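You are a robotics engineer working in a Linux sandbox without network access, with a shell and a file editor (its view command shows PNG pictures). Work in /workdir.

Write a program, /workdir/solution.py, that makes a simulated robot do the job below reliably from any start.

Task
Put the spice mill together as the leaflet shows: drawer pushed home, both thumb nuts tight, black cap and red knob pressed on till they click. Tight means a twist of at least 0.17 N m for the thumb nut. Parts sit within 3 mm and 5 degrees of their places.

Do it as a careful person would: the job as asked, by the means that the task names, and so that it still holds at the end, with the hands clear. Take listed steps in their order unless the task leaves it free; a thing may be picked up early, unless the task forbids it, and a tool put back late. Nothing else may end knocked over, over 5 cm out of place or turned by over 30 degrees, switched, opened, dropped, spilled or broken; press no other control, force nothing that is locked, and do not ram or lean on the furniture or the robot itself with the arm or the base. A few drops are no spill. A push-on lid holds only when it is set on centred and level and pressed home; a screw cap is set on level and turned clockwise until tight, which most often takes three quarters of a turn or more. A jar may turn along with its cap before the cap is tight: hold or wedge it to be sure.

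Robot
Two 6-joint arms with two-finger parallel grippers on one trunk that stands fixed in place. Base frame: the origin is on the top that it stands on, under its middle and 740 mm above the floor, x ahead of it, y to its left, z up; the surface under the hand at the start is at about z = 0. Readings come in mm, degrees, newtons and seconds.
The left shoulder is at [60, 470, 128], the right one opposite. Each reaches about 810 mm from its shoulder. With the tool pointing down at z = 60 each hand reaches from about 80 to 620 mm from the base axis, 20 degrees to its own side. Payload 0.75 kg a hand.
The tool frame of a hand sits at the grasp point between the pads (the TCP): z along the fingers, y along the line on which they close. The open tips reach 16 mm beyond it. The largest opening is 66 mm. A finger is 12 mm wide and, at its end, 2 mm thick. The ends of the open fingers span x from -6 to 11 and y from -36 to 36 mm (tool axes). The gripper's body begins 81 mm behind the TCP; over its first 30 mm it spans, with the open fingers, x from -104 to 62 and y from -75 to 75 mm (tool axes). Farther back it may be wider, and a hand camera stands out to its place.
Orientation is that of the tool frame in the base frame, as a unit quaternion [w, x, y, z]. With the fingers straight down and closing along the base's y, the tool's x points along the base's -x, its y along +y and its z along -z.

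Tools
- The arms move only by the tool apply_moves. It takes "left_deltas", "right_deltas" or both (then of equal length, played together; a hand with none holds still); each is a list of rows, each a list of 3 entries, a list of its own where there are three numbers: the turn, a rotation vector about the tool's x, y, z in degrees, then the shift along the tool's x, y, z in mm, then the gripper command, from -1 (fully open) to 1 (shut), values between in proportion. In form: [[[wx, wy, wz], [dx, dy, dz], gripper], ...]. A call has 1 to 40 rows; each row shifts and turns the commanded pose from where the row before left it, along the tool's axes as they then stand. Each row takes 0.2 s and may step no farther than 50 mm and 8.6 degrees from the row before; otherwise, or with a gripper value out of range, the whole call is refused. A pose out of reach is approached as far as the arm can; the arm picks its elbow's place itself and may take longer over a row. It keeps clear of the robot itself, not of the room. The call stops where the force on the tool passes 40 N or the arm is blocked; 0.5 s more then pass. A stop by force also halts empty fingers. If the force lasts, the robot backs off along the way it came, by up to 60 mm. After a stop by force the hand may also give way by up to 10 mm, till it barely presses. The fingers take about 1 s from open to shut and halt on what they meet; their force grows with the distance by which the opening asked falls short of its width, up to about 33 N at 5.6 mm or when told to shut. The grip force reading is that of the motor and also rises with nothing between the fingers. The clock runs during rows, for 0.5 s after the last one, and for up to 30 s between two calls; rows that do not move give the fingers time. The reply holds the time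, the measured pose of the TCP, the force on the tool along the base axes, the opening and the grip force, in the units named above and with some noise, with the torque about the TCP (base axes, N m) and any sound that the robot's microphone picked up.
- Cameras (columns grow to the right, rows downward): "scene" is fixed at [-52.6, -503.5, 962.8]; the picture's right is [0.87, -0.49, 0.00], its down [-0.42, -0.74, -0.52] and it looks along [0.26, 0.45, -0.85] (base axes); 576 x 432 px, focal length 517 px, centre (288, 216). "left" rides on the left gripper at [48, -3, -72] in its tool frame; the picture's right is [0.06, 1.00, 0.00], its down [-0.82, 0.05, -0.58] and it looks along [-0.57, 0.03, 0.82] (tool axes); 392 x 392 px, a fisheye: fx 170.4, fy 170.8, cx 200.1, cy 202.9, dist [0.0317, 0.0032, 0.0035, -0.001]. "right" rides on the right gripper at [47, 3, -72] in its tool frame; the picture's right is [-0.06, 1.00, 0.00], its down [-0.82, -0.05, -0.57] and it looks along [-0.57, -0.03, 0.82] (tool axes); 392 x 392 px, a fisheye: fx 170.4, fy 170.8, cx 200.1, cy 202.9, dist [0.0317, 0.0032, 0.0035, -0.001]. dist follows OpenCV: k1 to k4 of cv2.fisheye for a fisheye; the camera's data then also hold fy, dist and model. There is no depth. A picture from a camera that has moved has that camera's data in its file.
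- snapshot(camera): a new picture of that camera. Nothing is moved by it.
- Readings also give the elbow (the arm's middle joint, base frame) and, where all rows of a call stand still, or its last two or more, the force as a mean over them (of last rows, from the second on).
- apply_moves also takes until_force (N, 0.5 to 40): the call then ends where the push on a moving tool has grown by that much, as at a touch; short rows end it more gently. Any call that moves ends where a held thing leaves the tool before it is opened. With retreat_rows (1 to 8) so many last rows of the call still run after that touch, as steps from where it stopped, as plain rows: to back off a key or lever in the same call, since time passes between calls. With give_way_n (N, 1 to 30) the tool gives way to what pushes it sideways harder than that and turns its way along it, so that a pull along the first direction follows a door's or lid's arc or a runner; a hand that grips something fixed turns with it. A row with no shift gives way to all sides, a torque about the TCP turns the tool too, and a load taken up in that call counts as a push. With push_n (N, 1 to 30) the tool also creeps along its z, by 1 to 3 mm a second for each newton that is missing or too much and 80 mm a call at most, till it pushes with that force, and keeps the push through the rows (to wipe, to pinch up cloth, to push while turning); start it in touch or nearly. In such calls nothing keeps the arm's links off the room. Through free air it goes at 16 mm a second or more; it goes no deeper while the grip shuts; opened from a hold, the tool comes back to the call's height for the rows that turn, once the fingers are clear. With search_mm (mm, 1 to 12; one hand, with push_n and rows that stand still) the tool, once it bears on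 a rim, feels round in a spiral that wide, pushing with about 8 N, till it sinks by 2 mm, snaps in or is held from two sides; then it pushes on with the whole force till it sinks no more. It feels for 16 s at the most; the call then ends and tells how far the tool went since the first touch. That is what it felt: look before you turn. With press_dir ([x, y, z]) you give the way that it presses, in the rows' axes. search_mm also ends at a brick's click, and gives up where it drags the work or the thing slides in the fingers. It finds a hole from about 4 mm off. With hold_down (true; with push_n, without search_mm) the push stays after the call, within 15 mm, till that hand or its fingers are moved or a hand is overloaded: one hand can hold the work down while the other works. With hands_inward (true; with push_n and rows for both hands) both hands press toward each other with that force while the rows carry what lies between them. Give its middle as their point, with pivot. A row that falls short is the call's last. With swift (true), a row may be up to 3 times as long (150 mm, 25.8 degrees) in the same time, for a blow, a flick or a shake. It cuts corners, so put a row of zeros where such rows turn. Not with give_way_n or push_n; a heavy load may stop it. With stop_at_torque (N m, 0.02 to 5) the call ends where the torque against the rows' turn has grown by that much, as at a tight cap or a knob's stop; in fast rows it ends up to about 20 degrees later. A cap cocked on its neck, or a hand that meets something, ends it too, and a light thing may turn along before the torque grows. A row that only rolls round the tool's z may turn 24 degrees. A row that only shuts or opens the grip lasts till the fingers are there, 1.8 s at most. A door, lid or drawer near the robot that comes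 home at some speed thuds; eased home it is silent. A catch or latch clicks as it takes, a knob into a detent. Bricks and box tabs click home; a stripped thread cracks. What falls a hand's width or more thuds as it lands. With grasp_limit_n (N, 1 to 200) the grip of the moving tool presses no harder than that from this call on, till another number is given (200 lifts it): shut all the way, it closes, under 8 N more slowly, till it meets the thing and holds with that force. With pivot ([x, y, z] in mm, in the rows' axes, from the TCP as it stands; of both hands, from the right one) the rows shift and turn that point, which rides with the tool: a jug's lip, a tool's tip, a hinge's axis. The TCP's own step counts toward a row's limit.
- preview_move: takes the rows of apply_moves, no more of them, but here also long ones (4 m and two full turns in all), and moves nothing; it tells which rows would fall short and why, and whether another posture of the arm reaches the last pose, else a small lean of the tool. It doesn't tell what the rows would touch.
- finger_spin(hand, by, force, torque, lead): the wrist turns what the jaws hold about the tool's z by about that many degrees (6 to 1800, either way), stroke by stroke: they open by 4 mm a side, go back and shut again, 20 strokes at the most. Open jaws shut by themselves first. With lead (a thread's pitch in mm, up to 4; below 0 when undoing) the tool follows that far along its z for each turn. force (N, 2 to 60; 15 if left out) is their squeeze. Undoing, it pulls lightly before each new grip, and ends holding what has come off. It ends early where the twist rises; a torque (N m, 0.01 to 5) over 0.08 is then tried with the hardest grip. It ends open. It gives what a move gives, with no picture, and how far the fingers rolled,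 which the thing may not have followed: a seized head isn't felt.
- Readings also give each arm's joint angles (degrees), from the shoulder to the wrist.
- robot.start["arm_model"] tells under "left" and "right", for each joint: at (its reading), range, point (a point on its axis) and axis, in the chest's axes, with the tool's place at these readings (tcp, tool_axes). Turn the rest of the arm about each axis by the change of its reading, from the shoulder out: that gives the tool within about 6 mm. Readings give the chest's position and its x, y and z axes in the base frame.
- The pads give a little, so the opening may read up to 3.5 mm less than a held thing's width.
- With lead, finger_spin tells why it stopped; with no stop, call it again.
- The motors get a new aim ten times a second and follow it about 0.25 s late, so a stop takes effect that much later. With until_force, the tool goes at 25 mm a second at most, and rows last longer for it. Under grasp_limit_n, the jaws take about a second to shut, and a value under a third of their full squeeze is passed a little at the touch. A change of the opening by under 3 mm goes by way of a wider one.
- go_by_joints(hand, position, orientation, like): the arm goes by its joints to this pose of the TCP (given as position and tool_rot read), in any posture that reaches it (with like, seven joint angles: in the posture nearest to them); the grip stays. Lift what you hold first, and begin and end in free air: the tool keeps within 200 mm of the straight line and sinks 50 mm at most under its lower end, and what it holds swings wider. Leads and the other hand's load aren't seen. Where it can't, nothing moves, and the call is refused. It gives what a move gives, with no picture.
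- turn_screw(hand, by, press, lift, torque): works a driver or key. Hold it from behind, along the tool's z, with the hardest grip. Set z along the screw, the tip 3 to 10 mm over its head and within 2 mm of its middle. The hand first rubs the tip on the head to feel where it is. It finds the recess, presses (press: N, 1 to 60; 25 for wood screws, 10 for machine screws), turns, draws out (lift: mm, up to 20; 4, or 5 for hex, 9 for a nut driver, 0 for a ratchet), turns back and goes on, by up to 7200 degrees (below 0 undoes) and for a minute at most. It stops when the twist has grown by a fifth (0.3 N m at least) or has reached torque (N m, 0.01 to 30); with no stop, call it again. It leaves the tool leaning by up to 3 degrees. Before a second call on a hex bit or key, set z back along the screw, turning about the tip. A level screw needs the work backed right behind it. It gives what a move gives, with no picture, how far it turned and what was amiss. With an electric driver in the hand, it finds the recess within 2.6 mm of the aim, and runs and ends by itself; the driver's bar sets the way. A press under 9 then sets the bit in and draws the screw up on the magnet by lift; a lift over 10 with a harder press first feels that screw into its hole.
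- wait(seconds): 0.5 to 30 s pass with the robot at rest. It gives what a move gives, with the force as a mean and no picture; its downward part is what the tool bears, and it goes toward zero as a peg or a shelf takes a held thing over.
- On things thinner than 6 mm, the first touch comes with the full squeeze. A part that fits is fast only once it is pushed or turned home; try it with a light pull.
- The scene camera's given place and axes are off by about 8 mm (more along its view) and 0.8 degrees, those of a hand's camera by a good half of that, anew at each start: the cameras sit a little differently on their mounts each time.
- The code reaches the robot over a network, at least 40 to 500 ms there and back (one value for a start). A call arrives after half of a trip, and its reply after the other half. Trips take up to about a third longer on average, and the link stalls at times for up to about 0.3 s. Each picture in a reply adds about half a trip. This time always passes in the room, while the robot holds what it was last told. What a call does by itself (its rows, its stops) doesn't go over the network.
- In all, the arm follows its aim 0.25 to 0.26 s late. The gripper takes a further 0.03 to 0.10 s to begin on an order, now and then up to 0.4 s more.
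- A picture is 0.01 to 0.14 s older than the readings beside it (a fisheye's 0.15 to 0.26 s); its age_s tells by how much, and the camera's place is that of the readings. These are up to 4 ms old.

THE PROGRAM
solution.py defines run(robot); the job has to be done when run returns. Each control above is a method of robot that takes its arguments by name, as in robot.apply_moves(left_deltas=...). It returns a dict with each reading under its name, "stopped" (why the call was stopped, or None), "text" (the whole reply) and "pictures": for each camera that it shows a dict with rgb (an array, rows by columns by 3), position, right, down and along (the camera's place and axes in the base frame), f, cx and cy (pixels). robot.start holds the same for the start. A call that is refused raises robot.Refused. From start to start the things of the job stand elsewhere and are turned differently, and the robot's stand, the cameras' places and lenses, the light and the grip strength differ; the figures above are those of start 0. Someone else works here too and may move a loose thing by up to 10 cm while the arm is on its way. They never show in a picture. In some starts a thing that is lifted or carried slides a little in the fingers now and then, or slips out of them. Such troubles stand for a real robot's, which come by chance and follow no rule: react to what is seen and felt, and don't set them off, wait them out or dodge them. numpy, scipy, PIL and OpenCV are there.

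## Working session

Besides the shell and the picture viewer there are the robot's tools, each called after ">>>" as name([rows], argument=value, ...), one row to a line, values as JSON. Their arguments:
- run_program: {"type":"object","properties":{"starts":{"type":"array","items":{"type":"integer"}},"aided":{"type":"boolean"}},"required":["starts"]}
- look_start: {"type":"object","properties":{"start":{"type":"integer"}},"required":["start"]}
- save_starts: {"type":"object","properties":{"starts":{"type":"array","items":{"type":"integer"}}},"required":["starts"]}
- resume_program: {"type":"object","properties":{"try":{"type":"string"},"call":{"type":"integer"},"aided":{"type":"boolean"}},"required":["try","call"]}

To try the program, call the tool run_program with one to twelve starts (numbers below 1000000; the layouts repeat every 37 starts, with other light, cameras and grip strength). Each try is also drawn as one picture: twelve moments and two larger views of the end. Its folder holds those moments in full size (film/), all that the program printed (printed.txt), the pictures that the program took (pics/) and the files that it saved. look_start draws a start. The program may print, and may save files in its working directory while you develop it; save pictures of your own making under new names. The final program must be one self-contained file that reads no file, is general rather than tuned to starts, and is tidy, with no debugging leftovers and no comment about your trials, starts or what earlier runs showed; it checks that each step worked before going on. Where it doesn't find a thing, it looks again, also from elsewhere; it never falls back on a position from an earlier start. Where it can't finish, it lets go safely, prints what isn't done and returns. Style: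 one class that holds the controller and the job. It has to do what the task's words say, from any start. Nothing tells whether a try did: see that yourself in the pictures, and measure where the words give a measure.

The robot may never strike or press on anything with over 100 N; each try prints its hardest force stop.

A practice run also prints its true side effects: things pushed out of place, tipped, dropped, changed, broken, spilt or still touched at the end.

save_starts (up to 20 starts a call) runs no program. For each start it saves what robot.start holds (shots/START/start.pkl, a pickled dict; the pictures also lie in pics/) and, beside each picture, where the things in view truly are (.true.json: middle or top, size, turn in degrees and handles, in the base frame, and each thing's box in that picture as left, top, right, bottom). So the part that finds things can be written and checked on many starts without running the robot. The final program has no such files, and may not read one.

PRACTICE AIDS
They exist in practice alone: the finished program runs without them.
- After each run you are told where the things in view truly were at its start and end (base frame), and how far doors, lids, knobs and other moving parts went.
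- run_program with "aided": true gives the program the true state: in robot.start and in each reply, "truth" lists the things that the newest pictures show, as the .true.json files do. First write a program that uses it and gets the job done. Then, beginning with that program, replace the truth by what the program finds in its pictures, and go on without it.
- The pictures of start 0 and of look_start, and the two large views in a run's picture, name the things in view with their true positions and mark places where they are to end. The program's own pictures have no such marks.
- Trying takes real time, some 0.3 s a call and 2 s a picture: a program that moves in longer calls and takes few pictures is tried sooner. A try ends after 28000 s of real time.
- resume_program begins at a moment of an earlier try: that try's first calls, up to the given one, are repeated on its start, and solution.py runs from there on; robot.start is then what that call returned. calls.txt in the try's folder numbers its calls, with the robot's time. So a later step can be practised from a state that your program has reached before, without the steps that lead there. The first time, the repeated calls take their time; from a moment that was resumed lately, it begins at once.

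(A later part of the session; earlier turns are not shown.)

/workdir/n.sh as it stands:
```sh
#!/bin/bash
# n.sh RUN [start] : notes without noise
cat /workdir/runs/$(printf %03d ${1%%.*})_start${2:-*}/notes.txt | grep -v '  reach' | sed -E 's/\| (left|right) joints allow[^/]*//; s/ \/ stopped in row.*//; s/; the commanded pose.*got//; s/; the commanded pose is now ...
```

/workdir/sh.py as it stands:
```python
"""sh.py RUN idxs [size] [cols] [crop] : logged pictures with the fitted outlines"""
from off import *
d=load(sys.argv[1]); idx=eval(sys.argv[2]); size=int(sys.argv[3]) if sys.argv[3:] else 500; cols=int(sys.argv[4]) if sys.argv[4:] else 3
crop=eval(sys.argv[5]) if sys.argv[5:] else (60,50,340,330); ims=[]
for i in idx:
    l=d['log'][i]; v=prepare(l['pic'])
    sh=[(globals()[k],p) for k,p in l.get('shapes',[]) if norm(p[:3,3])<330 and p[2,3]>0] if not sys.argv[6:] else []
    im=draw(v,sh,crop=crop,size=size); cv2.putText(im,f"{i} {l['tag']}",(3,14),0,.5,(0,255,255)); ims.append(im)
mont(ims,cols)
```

View /workdir/v/a.png

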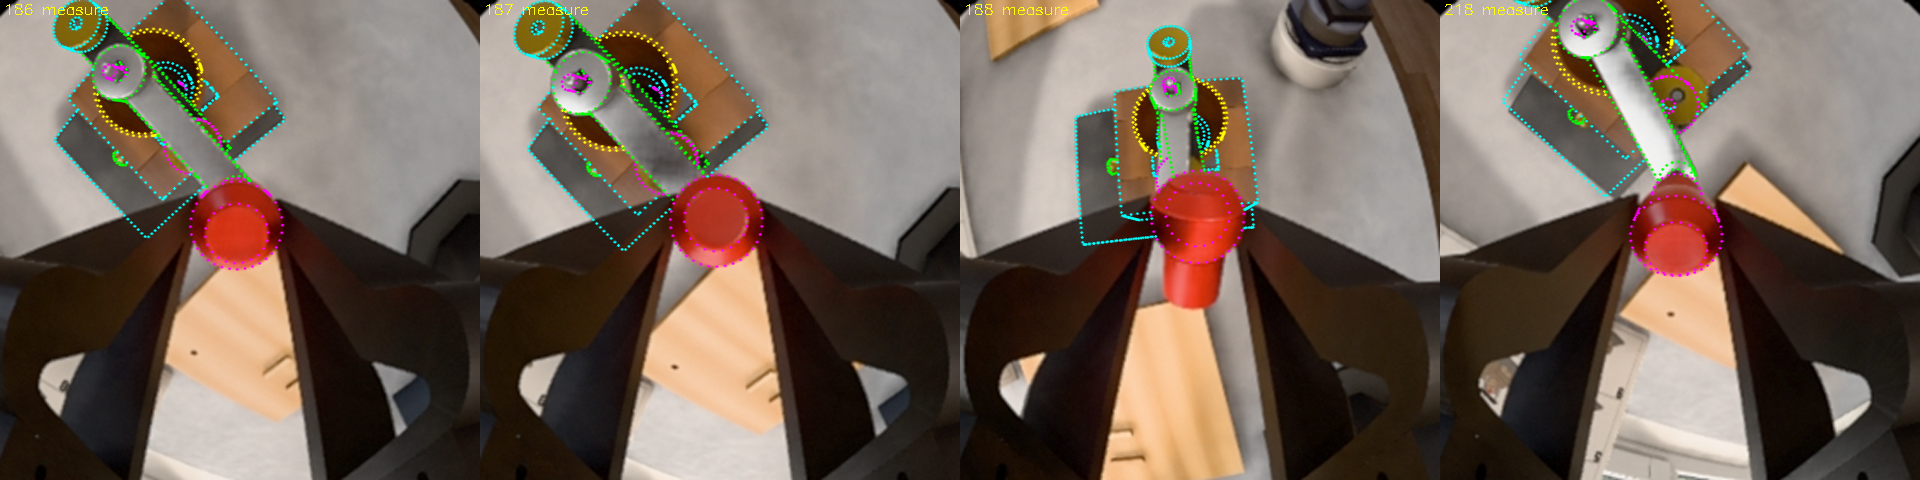

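```bash
cd /workdir && W=200 ./n.sh 41 22 | awk '($1>=425 && $1<=447) || ($1>=685 && $1<=712)' | grep -v "close_in\|=====\|CHECK" | head -40; python3 sh.py 041.22 125,126,128,129,182,183,185,187 480 4 2>&1 | tail -n 3
```

```text
427 p121 683s thumb nut first 0.23 @[ 328.5 -282.8 17.5] t42.7 err[-2. 2. -4.] T90
429 p122 687s thumb nut second 0.24 @[ 327.1 -283.7 21.3] t90.4 err[-3. 1. -1.] T90
429 p122 687s plan 7.83 right True 45.00
432 p123 695s thumb nut check 0.32 @[ 325.9 -284.4 22. ] t91.7 err[-4. 1. -0.] T90
436 p124 699s thumb nut check 0.29 @[ 326.4 -283.9 23. ] t90.5 err[-4. 1. 1.] T90
439 p125 702s thumb nut check 0.28 @[ 326.3 -283.8 23.1] t89.8 err[-4. 1. 1.] T90
440 p125 704s thumb nut shut 22.30 @[ 326.3 -283.8 23.1] t89.8 err[-4. 1. 1.] T90
442 p126 705s thumb nut held 0.25 held[ 2.6 -0.1 11.2] ax[-40.7 -0.7] true[ 42. 0.4 142. ] y89 t0
444 p127 712s thumb nut measure 0.31 0.31 [-0.77 3.45 29.77] [-1.6 -2.41 0.44] held[ 2.1 -0. 11.5] ax[-39.4 -0.1] true[ 42. 0.4 142. ] y89 t0 true[-40.8 -3.5 170. ] y-156 t2
686 p179 1128s plan 3.25 right True 20.00
690 p180 1134s crank check 0.26 @[ 341.6 -405.4 10.5] t1.9 err[-1. 2. -1.] T0 y1
694 p181 1138s crank check 0.24 @[ 341.2 -405.5 11.9] t1.2 err[-2. 1. 1.] T0 y2
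697 p182 1141s crank check 0.27 @[ 342. -405.4 11.7] t1.3 err[-1. 2. 1.] T0 y1
698 p182 1142s crank shut 20.80 @[ 342. -405.4 11.7] t1.3 err[-1. 2. 1.] T0 y1
700 p183 1144s wide 0.08 0.16 0.27
700 p183 1144s crank held 0.16 held[ 3.1 0.5 11.9] ax[-16.5 -7.5] 
702 p184 1150s crank measure 0.22 0.27 [-1.03 -0.68 35.01] [ 0.46 -2.98 -2.64] held[ 1.9 0.1 13.9] ax[-18.6 -5.9] true[ 36.9 -7.9 204. ] y-8 t8
710 p185 1160s crank measure 0.23 0.24 [ 0.37 1.47 -0.95] [ 0.15 -0.49 -0.9 ] held[ 1.7 -0.1 14.3] ax[-18.6 -5.4] true[ 40. -4.7 194. ] y-5 t6
```

View /workdir/v/a.png

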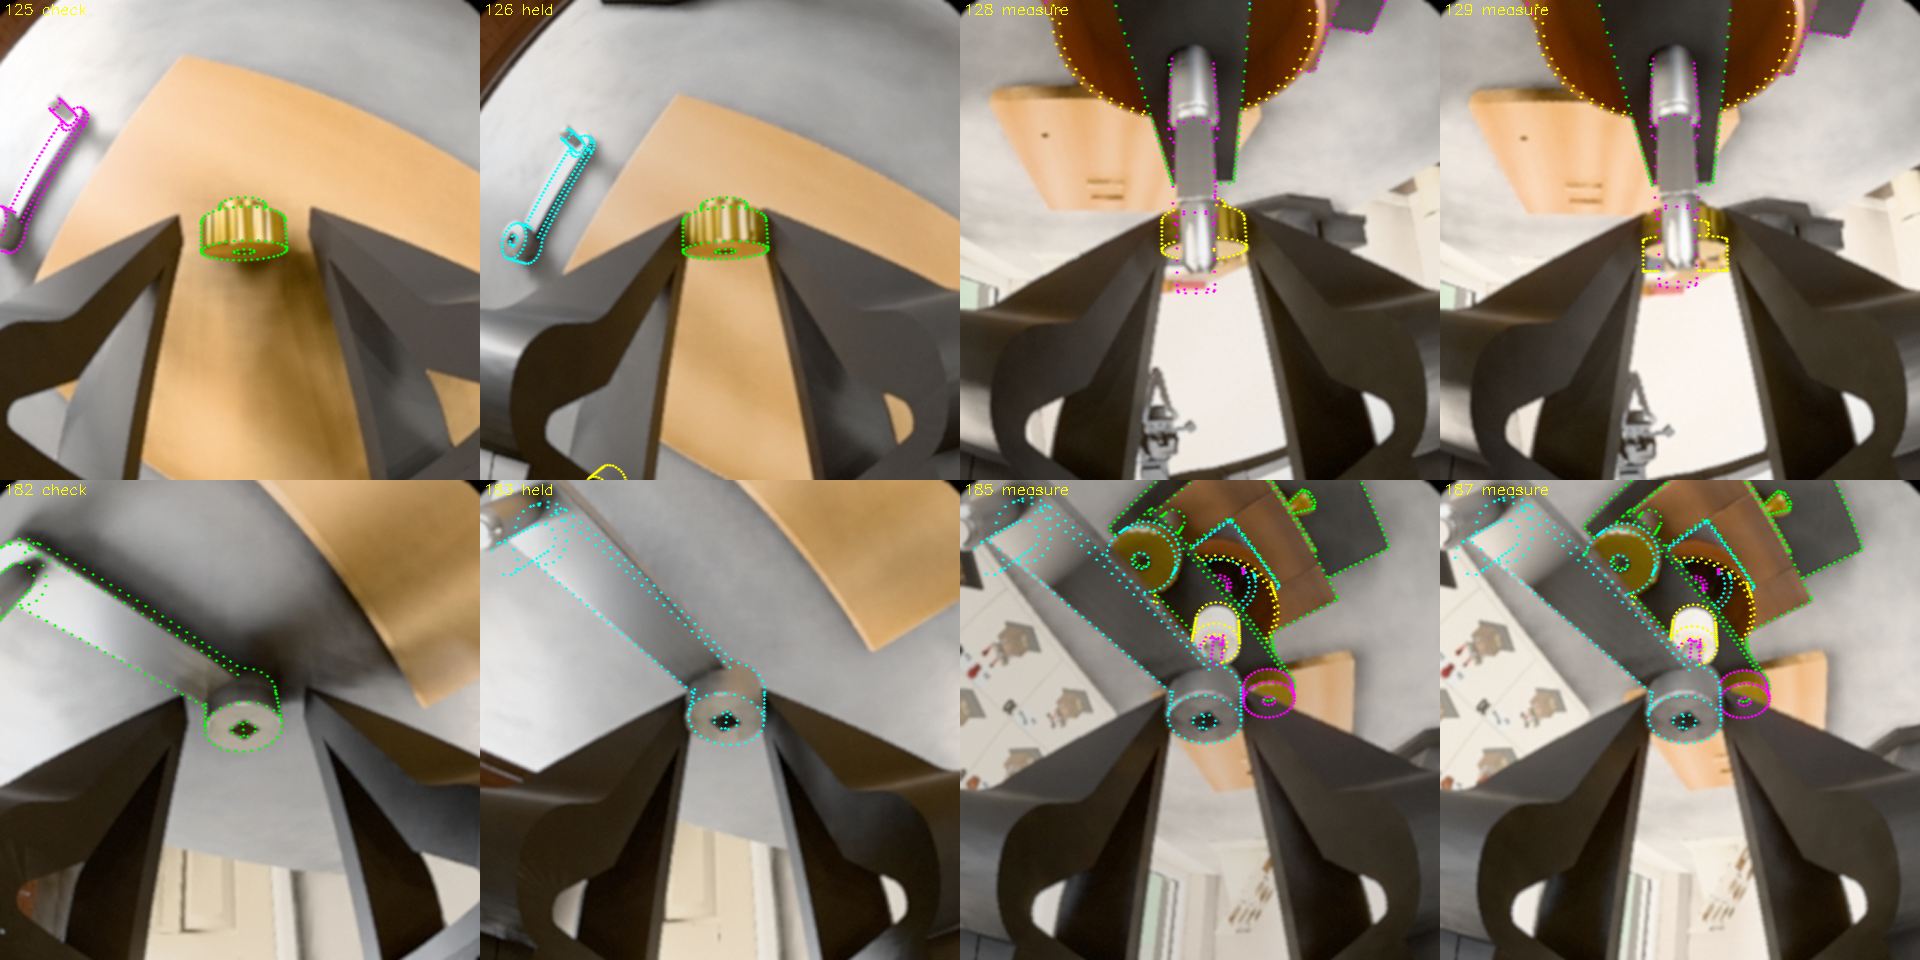

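```bash
cd /workdir && sed -n 60,192p src/d_vis.py; grep -n "PAD_X\|TIP =" src/e_hand.py | head -3; grep -n "def " src/h_survey.py; sed -n '/def covers/,/def nearest_views/p' src/h_survey.py | head -70; cat ed.py bench.py
```

```text
def edge_field(view, blur):
    """Edge direction, as a doubled angle, weighted by how clear the edge is."""
    if blur not in view.fields:
        field = view.tensor[..., :2] / (view.tensor[..., 2:] + 4.0) * view.free[..., None]
        view.fields[blur] = cv2.GaussianBlur(field, (0, 0), blur) if blur else field
    return view.fields[blur]


def visible_edges(view, form, place, covers=(), most=None):
    """Edge points and tangents of a shape at a place in the camera's frame that show there."""
    eye = inv(place)[:3, 3]
    points, tangents = edges_seen_from(form, eye)
    if most:
        keep = slice(None, None, 1 + len(points) // most)
    else:
        keep = sample(view.free, project(view.lens, apply(place, points))) > 0.9
    points, tangents = points[keep], tangents[keep]
    keep = ~hidden_by(form, points, eye)
    for other, other_place in covers:
        back = inv(other_place)
        keep[keep] = ~hidden_by(other, apply(back @ place, points[keep]), back[:3, 3])
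    return points[keep], tangents[keep]


def image_normals(lens, points, tangents):
    """Pixels and edge normals for points and tangents in the camera's frame, and how much
    of the tangent's length shows."""
    pixels = project(lens, points)
    along = project(lens, points + 0.1 * tangents) - pixels
    length = norm(along, axis=-1)
    shown = length * norm(points, axis=-1) / (0.1 * lens.focal[0])
    along = along / np.maximum(length, 1e-9)[..., None]
    return pixels, np.stack([along[..., 1], -along[..., 0]], -1), np.minimum(shown, 1)


def edge_support(view, pixels, normals, blur):
    """From -1 to 1: whether the picture has an edge there that runs the same way."""
    field = sample(edge_field(view, blur), pixels)
    nx, ny = normals[..., 0], normals[..., 1]
    return field[..., 0] * (nx * nx - ny * ny) + field[..., 1] * 2 * nx * ny


def outline_scores(view, form, places, blur, covers=()):
    """For a stack of like places in the camera's frame: the edges' support, and their count."""
    points, tangents = visible_edges(view, form, places[0], covers, 120)
    _, normals, shown = image_normals(view.lens, apply(places[0], points),
                                      tangents @ places[0][:3, :3].T)
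    pixels = project(view.lens, apply(places, points).astype(np.float32))
    return (edge_support(view, pixels, normals, blur) @ shown, sample(view.free, pixels) @ shown)


def edge_peaks(view, pixels, normals, reach):
    """Offsets and strengths of the edges that cross each normal within reach."""
    offsets = np.arange(-np.ceil(reach), np.ceil(reach) + 0.1, 0.5)
    at = pixels[:, None] + offsets[:, None] * normals[:, None]
    gx, gy = sample(view.gx, at), sample(view.gy, at)
    nx, ny = normals[:, 0, None, None], normals[:, 1, None, None]
    across = ((gx * nx + gy * ny) ** 2).sum(2)
    along = ((gx * ny - gy * nx) ** 2).sum(2)
    size = np.sqrt(across)
    before, here, after = size[:, :-2], size[:, 1:-1], size[:, 2:]
    where = offsets[1:-1] + 0.25 * (after - before) / np.maximum(2 * here - before - after, 1e-6)
    clear = np.maximum(across - 3 * along, 0) / (across + 3.0) * (size / (size + 6.0)) ** 0.5
    peak = (here > before) & (here >= after)
    return np.where(peak, where, 0), clear[:, 1:-1] * peak * sample(view.free, at)[:, 1:-1]


def evidence(view, form, place, covers=()):
    """How much of a shape's outline the picture bears out, by length and in every direction."""
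    points, tangents = visible_edges(view, form, place, covers)
    if len(points) < 10:
        return 0.0
    pixels, normals, shown = image_normals(view.lens, apply(place, points),
                                           tangents @ place[:3, :3].T)
    where, strength = edge_peaks(view, pixels, normals, 3)
    support = (strength * np.exp(-0.5 * (where / 0.9) ** 2)).max(1)
    scale = view.lens.focal[0] / norm(apply(place, form.middle))
    step = form.spacing * scale
    apart = pixels[:, None] - pixels
    crowd = np.exp(-0.5 * (((apart * normals).sum(2) / 1.2) ** 2 + (norm(apart, axis=2) / step) ** 2))
    length = 2.5 * step / crowd.sum(1) * np.minimum(1, 2 * shown)
    spread = (normals.T * length) @ normals + 1e-6 * np.eye(2)
    weakest = np.linalg.eigvals(np.linalg.solve(spread, (normals.T * length * support) @ normals))
    return float(length @ (support - 0.12) / (3.2 * scale * (form.high - form.low).sum())
                 + 0.4 * weakest.real.min())


def fit_edges(items, layout, sigma, reaches=(4, 3, 2, 1.5, 1.2), start=None):
    """Finds the numbers x for which the models' edges best lie on those in the pictures.

    items are (view, shape, covers); layout(x) gives each item's place in its camera's
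    frame, covers are (shape, place) in the same frame, and sigma is the spread of x round zero.
    """
    sigma = np.asarray(sigma, float)
    x = np.zeros(len(sigma)) if start is None else np.array(start, float)
    prior = np.diag(sigma ** -2.0)
    steps = np.diag(np.minimum(sigma, 1.0) * 0.02)
    edges, information, support, counts = None, prior, [], []
    for stage, reach in enumerate(reaches):
        places = layout(x)
        if stage % 2 == 0:
            edges = [visible_edges(view, form, place, covers)
                     for (view, form, covers), place in zip(items, places)]
        moved = [layout(x + step) for step in steps]
        slopes, wheres, strengths, counts = [], [], [], []
        for i, ((view, _, _), (points, tangents)) in enumerate(zip(items, edges)):
            inside = apply(places[i], points)
            pixels, normals, shown = image_normals(view.lens, inside,
                                                   tangents @ places[i][:3, :3].T)
            others = np.array([apply(m[i], points) for m in moved])
            slopes.append(((project(view.lens, others) - pixels) * normals).sum(2).T
                          / np.diag(steps))
            where, strength = edge_peaks(view, pixels, normals, 1.5 * reach + 1)
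            wheres.append(where)
            strengths.append(strength * np.minimum(1, 1.5 * shown)[:, None])
            counts.append(len(points))
        slope, where, strength = np.vstack(slopes), np.vstack(wheres), np.vstack(strengths)
        change = np.zeros(len(x))
        for width in reach * np.array([1.0, 0.8, 0.65, 0.5, 0.5]):
            miss = where - (slope @ change)[:, None]
            liking = strength * np.exp(-0.5 * (miss / width) ** 2)
            support = liking.max(1, initial=0)
            sharp = liking ** 3
            target = (sharp * where).sum(1) / (sharp.sum(1) + 1e-12)
            weight = support / max(0.6, width) ** 2
            information = (slope.T * weight) @ slope + prior
            change = np.linalg.solve(information, slope.T @ (weight * target) - prior @ x)
        x = x + change
    parts = np.split(support, np.cumsum(counts)[:-1])
    return Record(x=x, score=float(support.sum() / (len(support) + 5)), information=information,
                  scores=[float(p.sum() / (len(p) + 5)) for p in parts], counts=counts,
                  oddness=float(x @ prior @ x))
5:TIP = 16.0
6:PAD_X, PAD_Z = 3.5, 10.0
4:    def tones(self, views, points, sharpness=10):
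18:    def table_grey(views):
30:    def best_rectangle(mask, form, yaws):
44:    def covers(self, camera, but=()):
50:    def support(self, views, form, places, blur, covered=False):
59:    def home_in(self, views, form, place, spread, blur, tries=500):
71:    def nearest_views(views, point, count):
73:        def worth(view):
78:    def sight(self, view, thing, slack):
93:    def calibrate(self):
110:        def misfit(x):
135:    def find_fixtures(self):
160:    def add_fixture(self, name, form, place, slack):
165:    def scan(self, views, form, places, reach, step, blur=2.0):
176:    def best_stance(self, form, places, reach):
184:    def look_around(self, arm, height):
193:    def survey(self):
    def covers(self, camera, but=()):
        """The tall things that may hide others, in a camera's frame."""
        things = [self.fixtures.get('mill')] + [part for part in self.parts if part.seated]
        return [(thing.form, inv(camera) @ thing.place) for thing in things
                if thing is not None and not any(thing is other for other in but)]

    def support(self, views, form, places, blur, covered=False):
        """How well the pictures' edges bear out each of a stack of like places."""
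        total, count = 0.0, 12.0
        for view in views:
            covers = self.covers(view.camera) if covered else ()
            score, seen = outline_scores(view, form, inv(view.camera) @ places, blur, covers)
            total, count = total + score, count + 0.5 * (seen + seen.max())
        return total / count

    def home_in(self, views, form, place, spread, blur, tries=500):
        """Random search round a place, narrowing; spread is for shifts and turns."""
        for scale in (1.0, 0.55, 0.3):
            steps = self.random.normal(size=(tries, 6)) * spread * scale
            steps[0] = 0
            middle, turns = apply(place, form.middle), rot(steps[:, 3:])
            places = pose(middle + steps[:, :3] - turns @ middle, turns) @ place
            scores = self.support(views, form, places, round(max(0.7, blur * scale), 1))
            place = places[scores.argmax()]
        return place, scores.max()

    @staticmethod
    def nearest_views(views, point, count):
"""rep(file, old, new): exact single replacement in src/"""
def rep(f,a,b):
    import glob
    p=glob.glob(f'/workdir/src/{f}*.py')[0]; s=open(p).read()
    assert s.count(a)==1,(f,s.count(a),a[:60]); open(p,'w').write(s.replace(a,b))
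def cut(f,a,b,new):
    """replaces from the start of a up to the start of b (None: the end)"""
    import glob
    p=glob.glob(f'/workdir/src/{f}*.py')[0]; s=open(p).read()
    assert s.count(a)==1,(f,s.count(a),a); i=s.index(a); j=len(s) if b is None else s.index(b,i+1); open(p,'w').write(s[:i]+new+s[j:])
"""logged pictures at the mill with the state before each: build with python3 bench.py"""
from off import *
import re,os,io,copy
def mill_before(d,i):
    for l in d['log'][i-1::-1]:
        if 'shapes' in l: return l['camera']@[p for k,p in l['shapes'] if k=='MILL'][0]
def state(c):
    u=U(io.BytesIO(c['ck'])); u.robot=None; v,_=u.load(); m=Dev.__new__(Dev); vars(m).update(v); m.note=lambda *a:None
    m.robot=Replay(dict(start=None)); m.d=dict(log=[c['l']]); m.move_mill(c['mill'])
    return m,m.parts[c['k']],logged_view(m,0)
def items(what): 
    for f in sorted(glob.glob('/tmp/bench/*.pkl')):
        for c in pickle.load(open(f,'rb')):
            if re.search(what,c['name']+' '+c['what']): yield c
if __name__=='__main__':
    os.makedirs('/tmp/bench',exist_ok=True)
    for f in sorted(glob.glob('runs/%s_*/notes.txt'%sys.argv[1])):
        run=f.split('/')[1]; r,s=run.split('_start'); out=[]; ck=None; d=None
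        for l in open(f):
            if l.startswith('CHECKPOINT'): ck=l.split()[1]; blob=open(f'runs/{run}/ck_{ck}.pkl','rb').read()
            mt=re.match(r'\d+ p(\d+) \S+ ([a-z ]+) (inspect|measure|held|check|shut) (.*)',l)
            if mt and ck and ck.isdigit():
                d=d or load(f'{int(r)}.{s}'); i=int(mt[1]); e=d['log'][i]
                names=[p.name for p in part_list()]; k=int(ck) if int(ck)<11 else names.index(mt[2])
                if mt[2]!=names[k] or 'shapes' not in e: continue
                e={k:v for k,v in e.items()}; e['pic']={k:v for k,v in e['pic'].items()}
                out.append(dict(run=f'{int(r)}.{s}',i=i,name=mt[2],what=mt[3],line=l.strip(),k=k,last=ck=='11',ck=blob,l=e,mill=mill_before(d,i)))
        pickle.dump(out,open(f'/tmp/bench/{run}.pkl','wb')); print(run,len(out),end='; ')
```

```bash
cd /workdir && W=190 ./n.sh 41 8 | awk '($1>=136 && $1<=175)' | grep -v "close_in\|=====\|CHECK" | head -20;  W=190 ./n.sh 41 22 | awk '($1>=534 && $1<=565)' | grep -v "close_in\|=====\|CHECK" | head -12
```

```text
143 p56 282s drawer measure 0.40 0.54 [ 0.7 -0.2 0.22] [-0.22 -0.1 -0.06] held[ 4.9 0.1 10.1] ax[-0.4 -0.4] true[ 0.3 -109.7 35. ] y0 t2
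145 p57 284s drawer measure 0.38 0.52 [ 2.2 -11.73 -0.58] [ 0.33 -0.08 0.15] held[ 5. 0.1 10. ] ax[ 1. -0.] true[ 1.6 -105.4 33. ] y0 t0
147 p58 286s drawer measure 0.38 0.52 [ 1.36 -11.43 -0.28] [ 0.1 0.04 -0.49] held[5.2 0.1 9.9] ax[1.8 0.3] true[ 2.4 -104.3 33. ] y0 t1
151 p58 291s TROUBLE the drawer does not go into its slot
155 p59 295s drawer measure 0.45 0.49 [ 0.37 -13.83 36.21] [0.79 0.2 0.65] held[ 4.9 -0. 10.3] ax[2.3 0.2] true[ -0.9 -123.8 71. ] y0 t1
165 p60 308s drawer measure 0.41 0.56 [ 0.63 -1.55 0.64] [-0.23 -0.28 -0.14] held[ 5.1 0. 10. ] ax[2.2 0.4] true[ 0.1 -111.5 35. ] y-1 t1
169 p61 313s drawer measure 0.39 0.55 [-0.44 0.62 0.1 ] [ 0.16 0.09 -0.24] held[5.2 0. 9.9] ax[2.1 0.4] true[ -1.2 -109.7 34. ] y-1 t1
171 p62 315s drawer measure 0.35 0.54 [-0.62 -1.03 0.69] [ 0.01 0.23 -0.09] held[5.2 0. 9.8] ax[2.1 0.6] true[ -0.5 -94.4 34. ] y0 t1
173 p63 318s drawer measure 0.28 0.51 [1.18 0.27 0.95] [2.69 0.11 0.43] held[ 4.2 -0. 10.1] ax[5.1 0.5] true[ 0.5 -68.9 34. ] y0 t1
534 p149 888s thumb nut check 0.36 @[299.4 101.9 148.6] t1.4 err[-6. 3. 1.] T0
538 p150 893s thumb nut check 0.29 @[299.3 103.1 147.4] t2.0 err[-6. 4. -1.] T0
541 p151 896s thumb nut check 0.40 @[299.2 103. 147.8] t1.7 err[-6. 4. -0.] T0
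542 p151 897s thumb nut shut 23.10 @[299.2 103. 147.8] t1.7 err[-6. 4. -0.] T0
544 p152 899s thumb nut held 0.43 held[ 3.2 0.1 10.4] ax[-1.9 0.1] true[ 42.5 -0.3 142. ] y88 t0 true[-42.6 0. 179. ] y-156 t0
546 p153 904s thumb nut measure 0.41 0.36 [ 0.52 -1.48 28.96] [-0.15 -0.76 0.09] held[3.6 0.1 9.5] ax[-1.9 0.1] true[ 42.5 -0.3 142. ] y88 t0 true[-41.9 -1.3 171. ] y66 t2
550 p154 908s thumb nut measure 0.48 0.34 [ 0.22 0.35 -0.15] [-0.37 -0.05 0.07] held[3.8 0.1 9. ] ax[-1.8 0.1] true[ 42.5 -0.3 142. ] y88 t0 true[-40.4 0.3 157. ] y66 t2
552 p155 910s thumb nut measure 0.41 0.36 [-0.67 -0.42 1.56] [ 0.2 0.06 -0.11] held[3.9 0.2 9.3] ax[-1.8 0.1] true[ 42.5 -0.3 142. ] y88 t0 true[-41.6 -0.3 148. ] y66 t0
556 p156 914s thumb nut inspect 0.40 [-0.71 0.55 6.98 0.35 -1.02 -0.05] true[ 42.5 -0.3 142. ] y88 t0 true[-41.6 -0.3 148. ] y66 t0
556 p156 914s stance 9.17 left [ 0.1 -0.02 -0.99] [-0.98 0.17 -0.1 ]
563 p158 922s straddle [-0.02 0.05 17.08]
```

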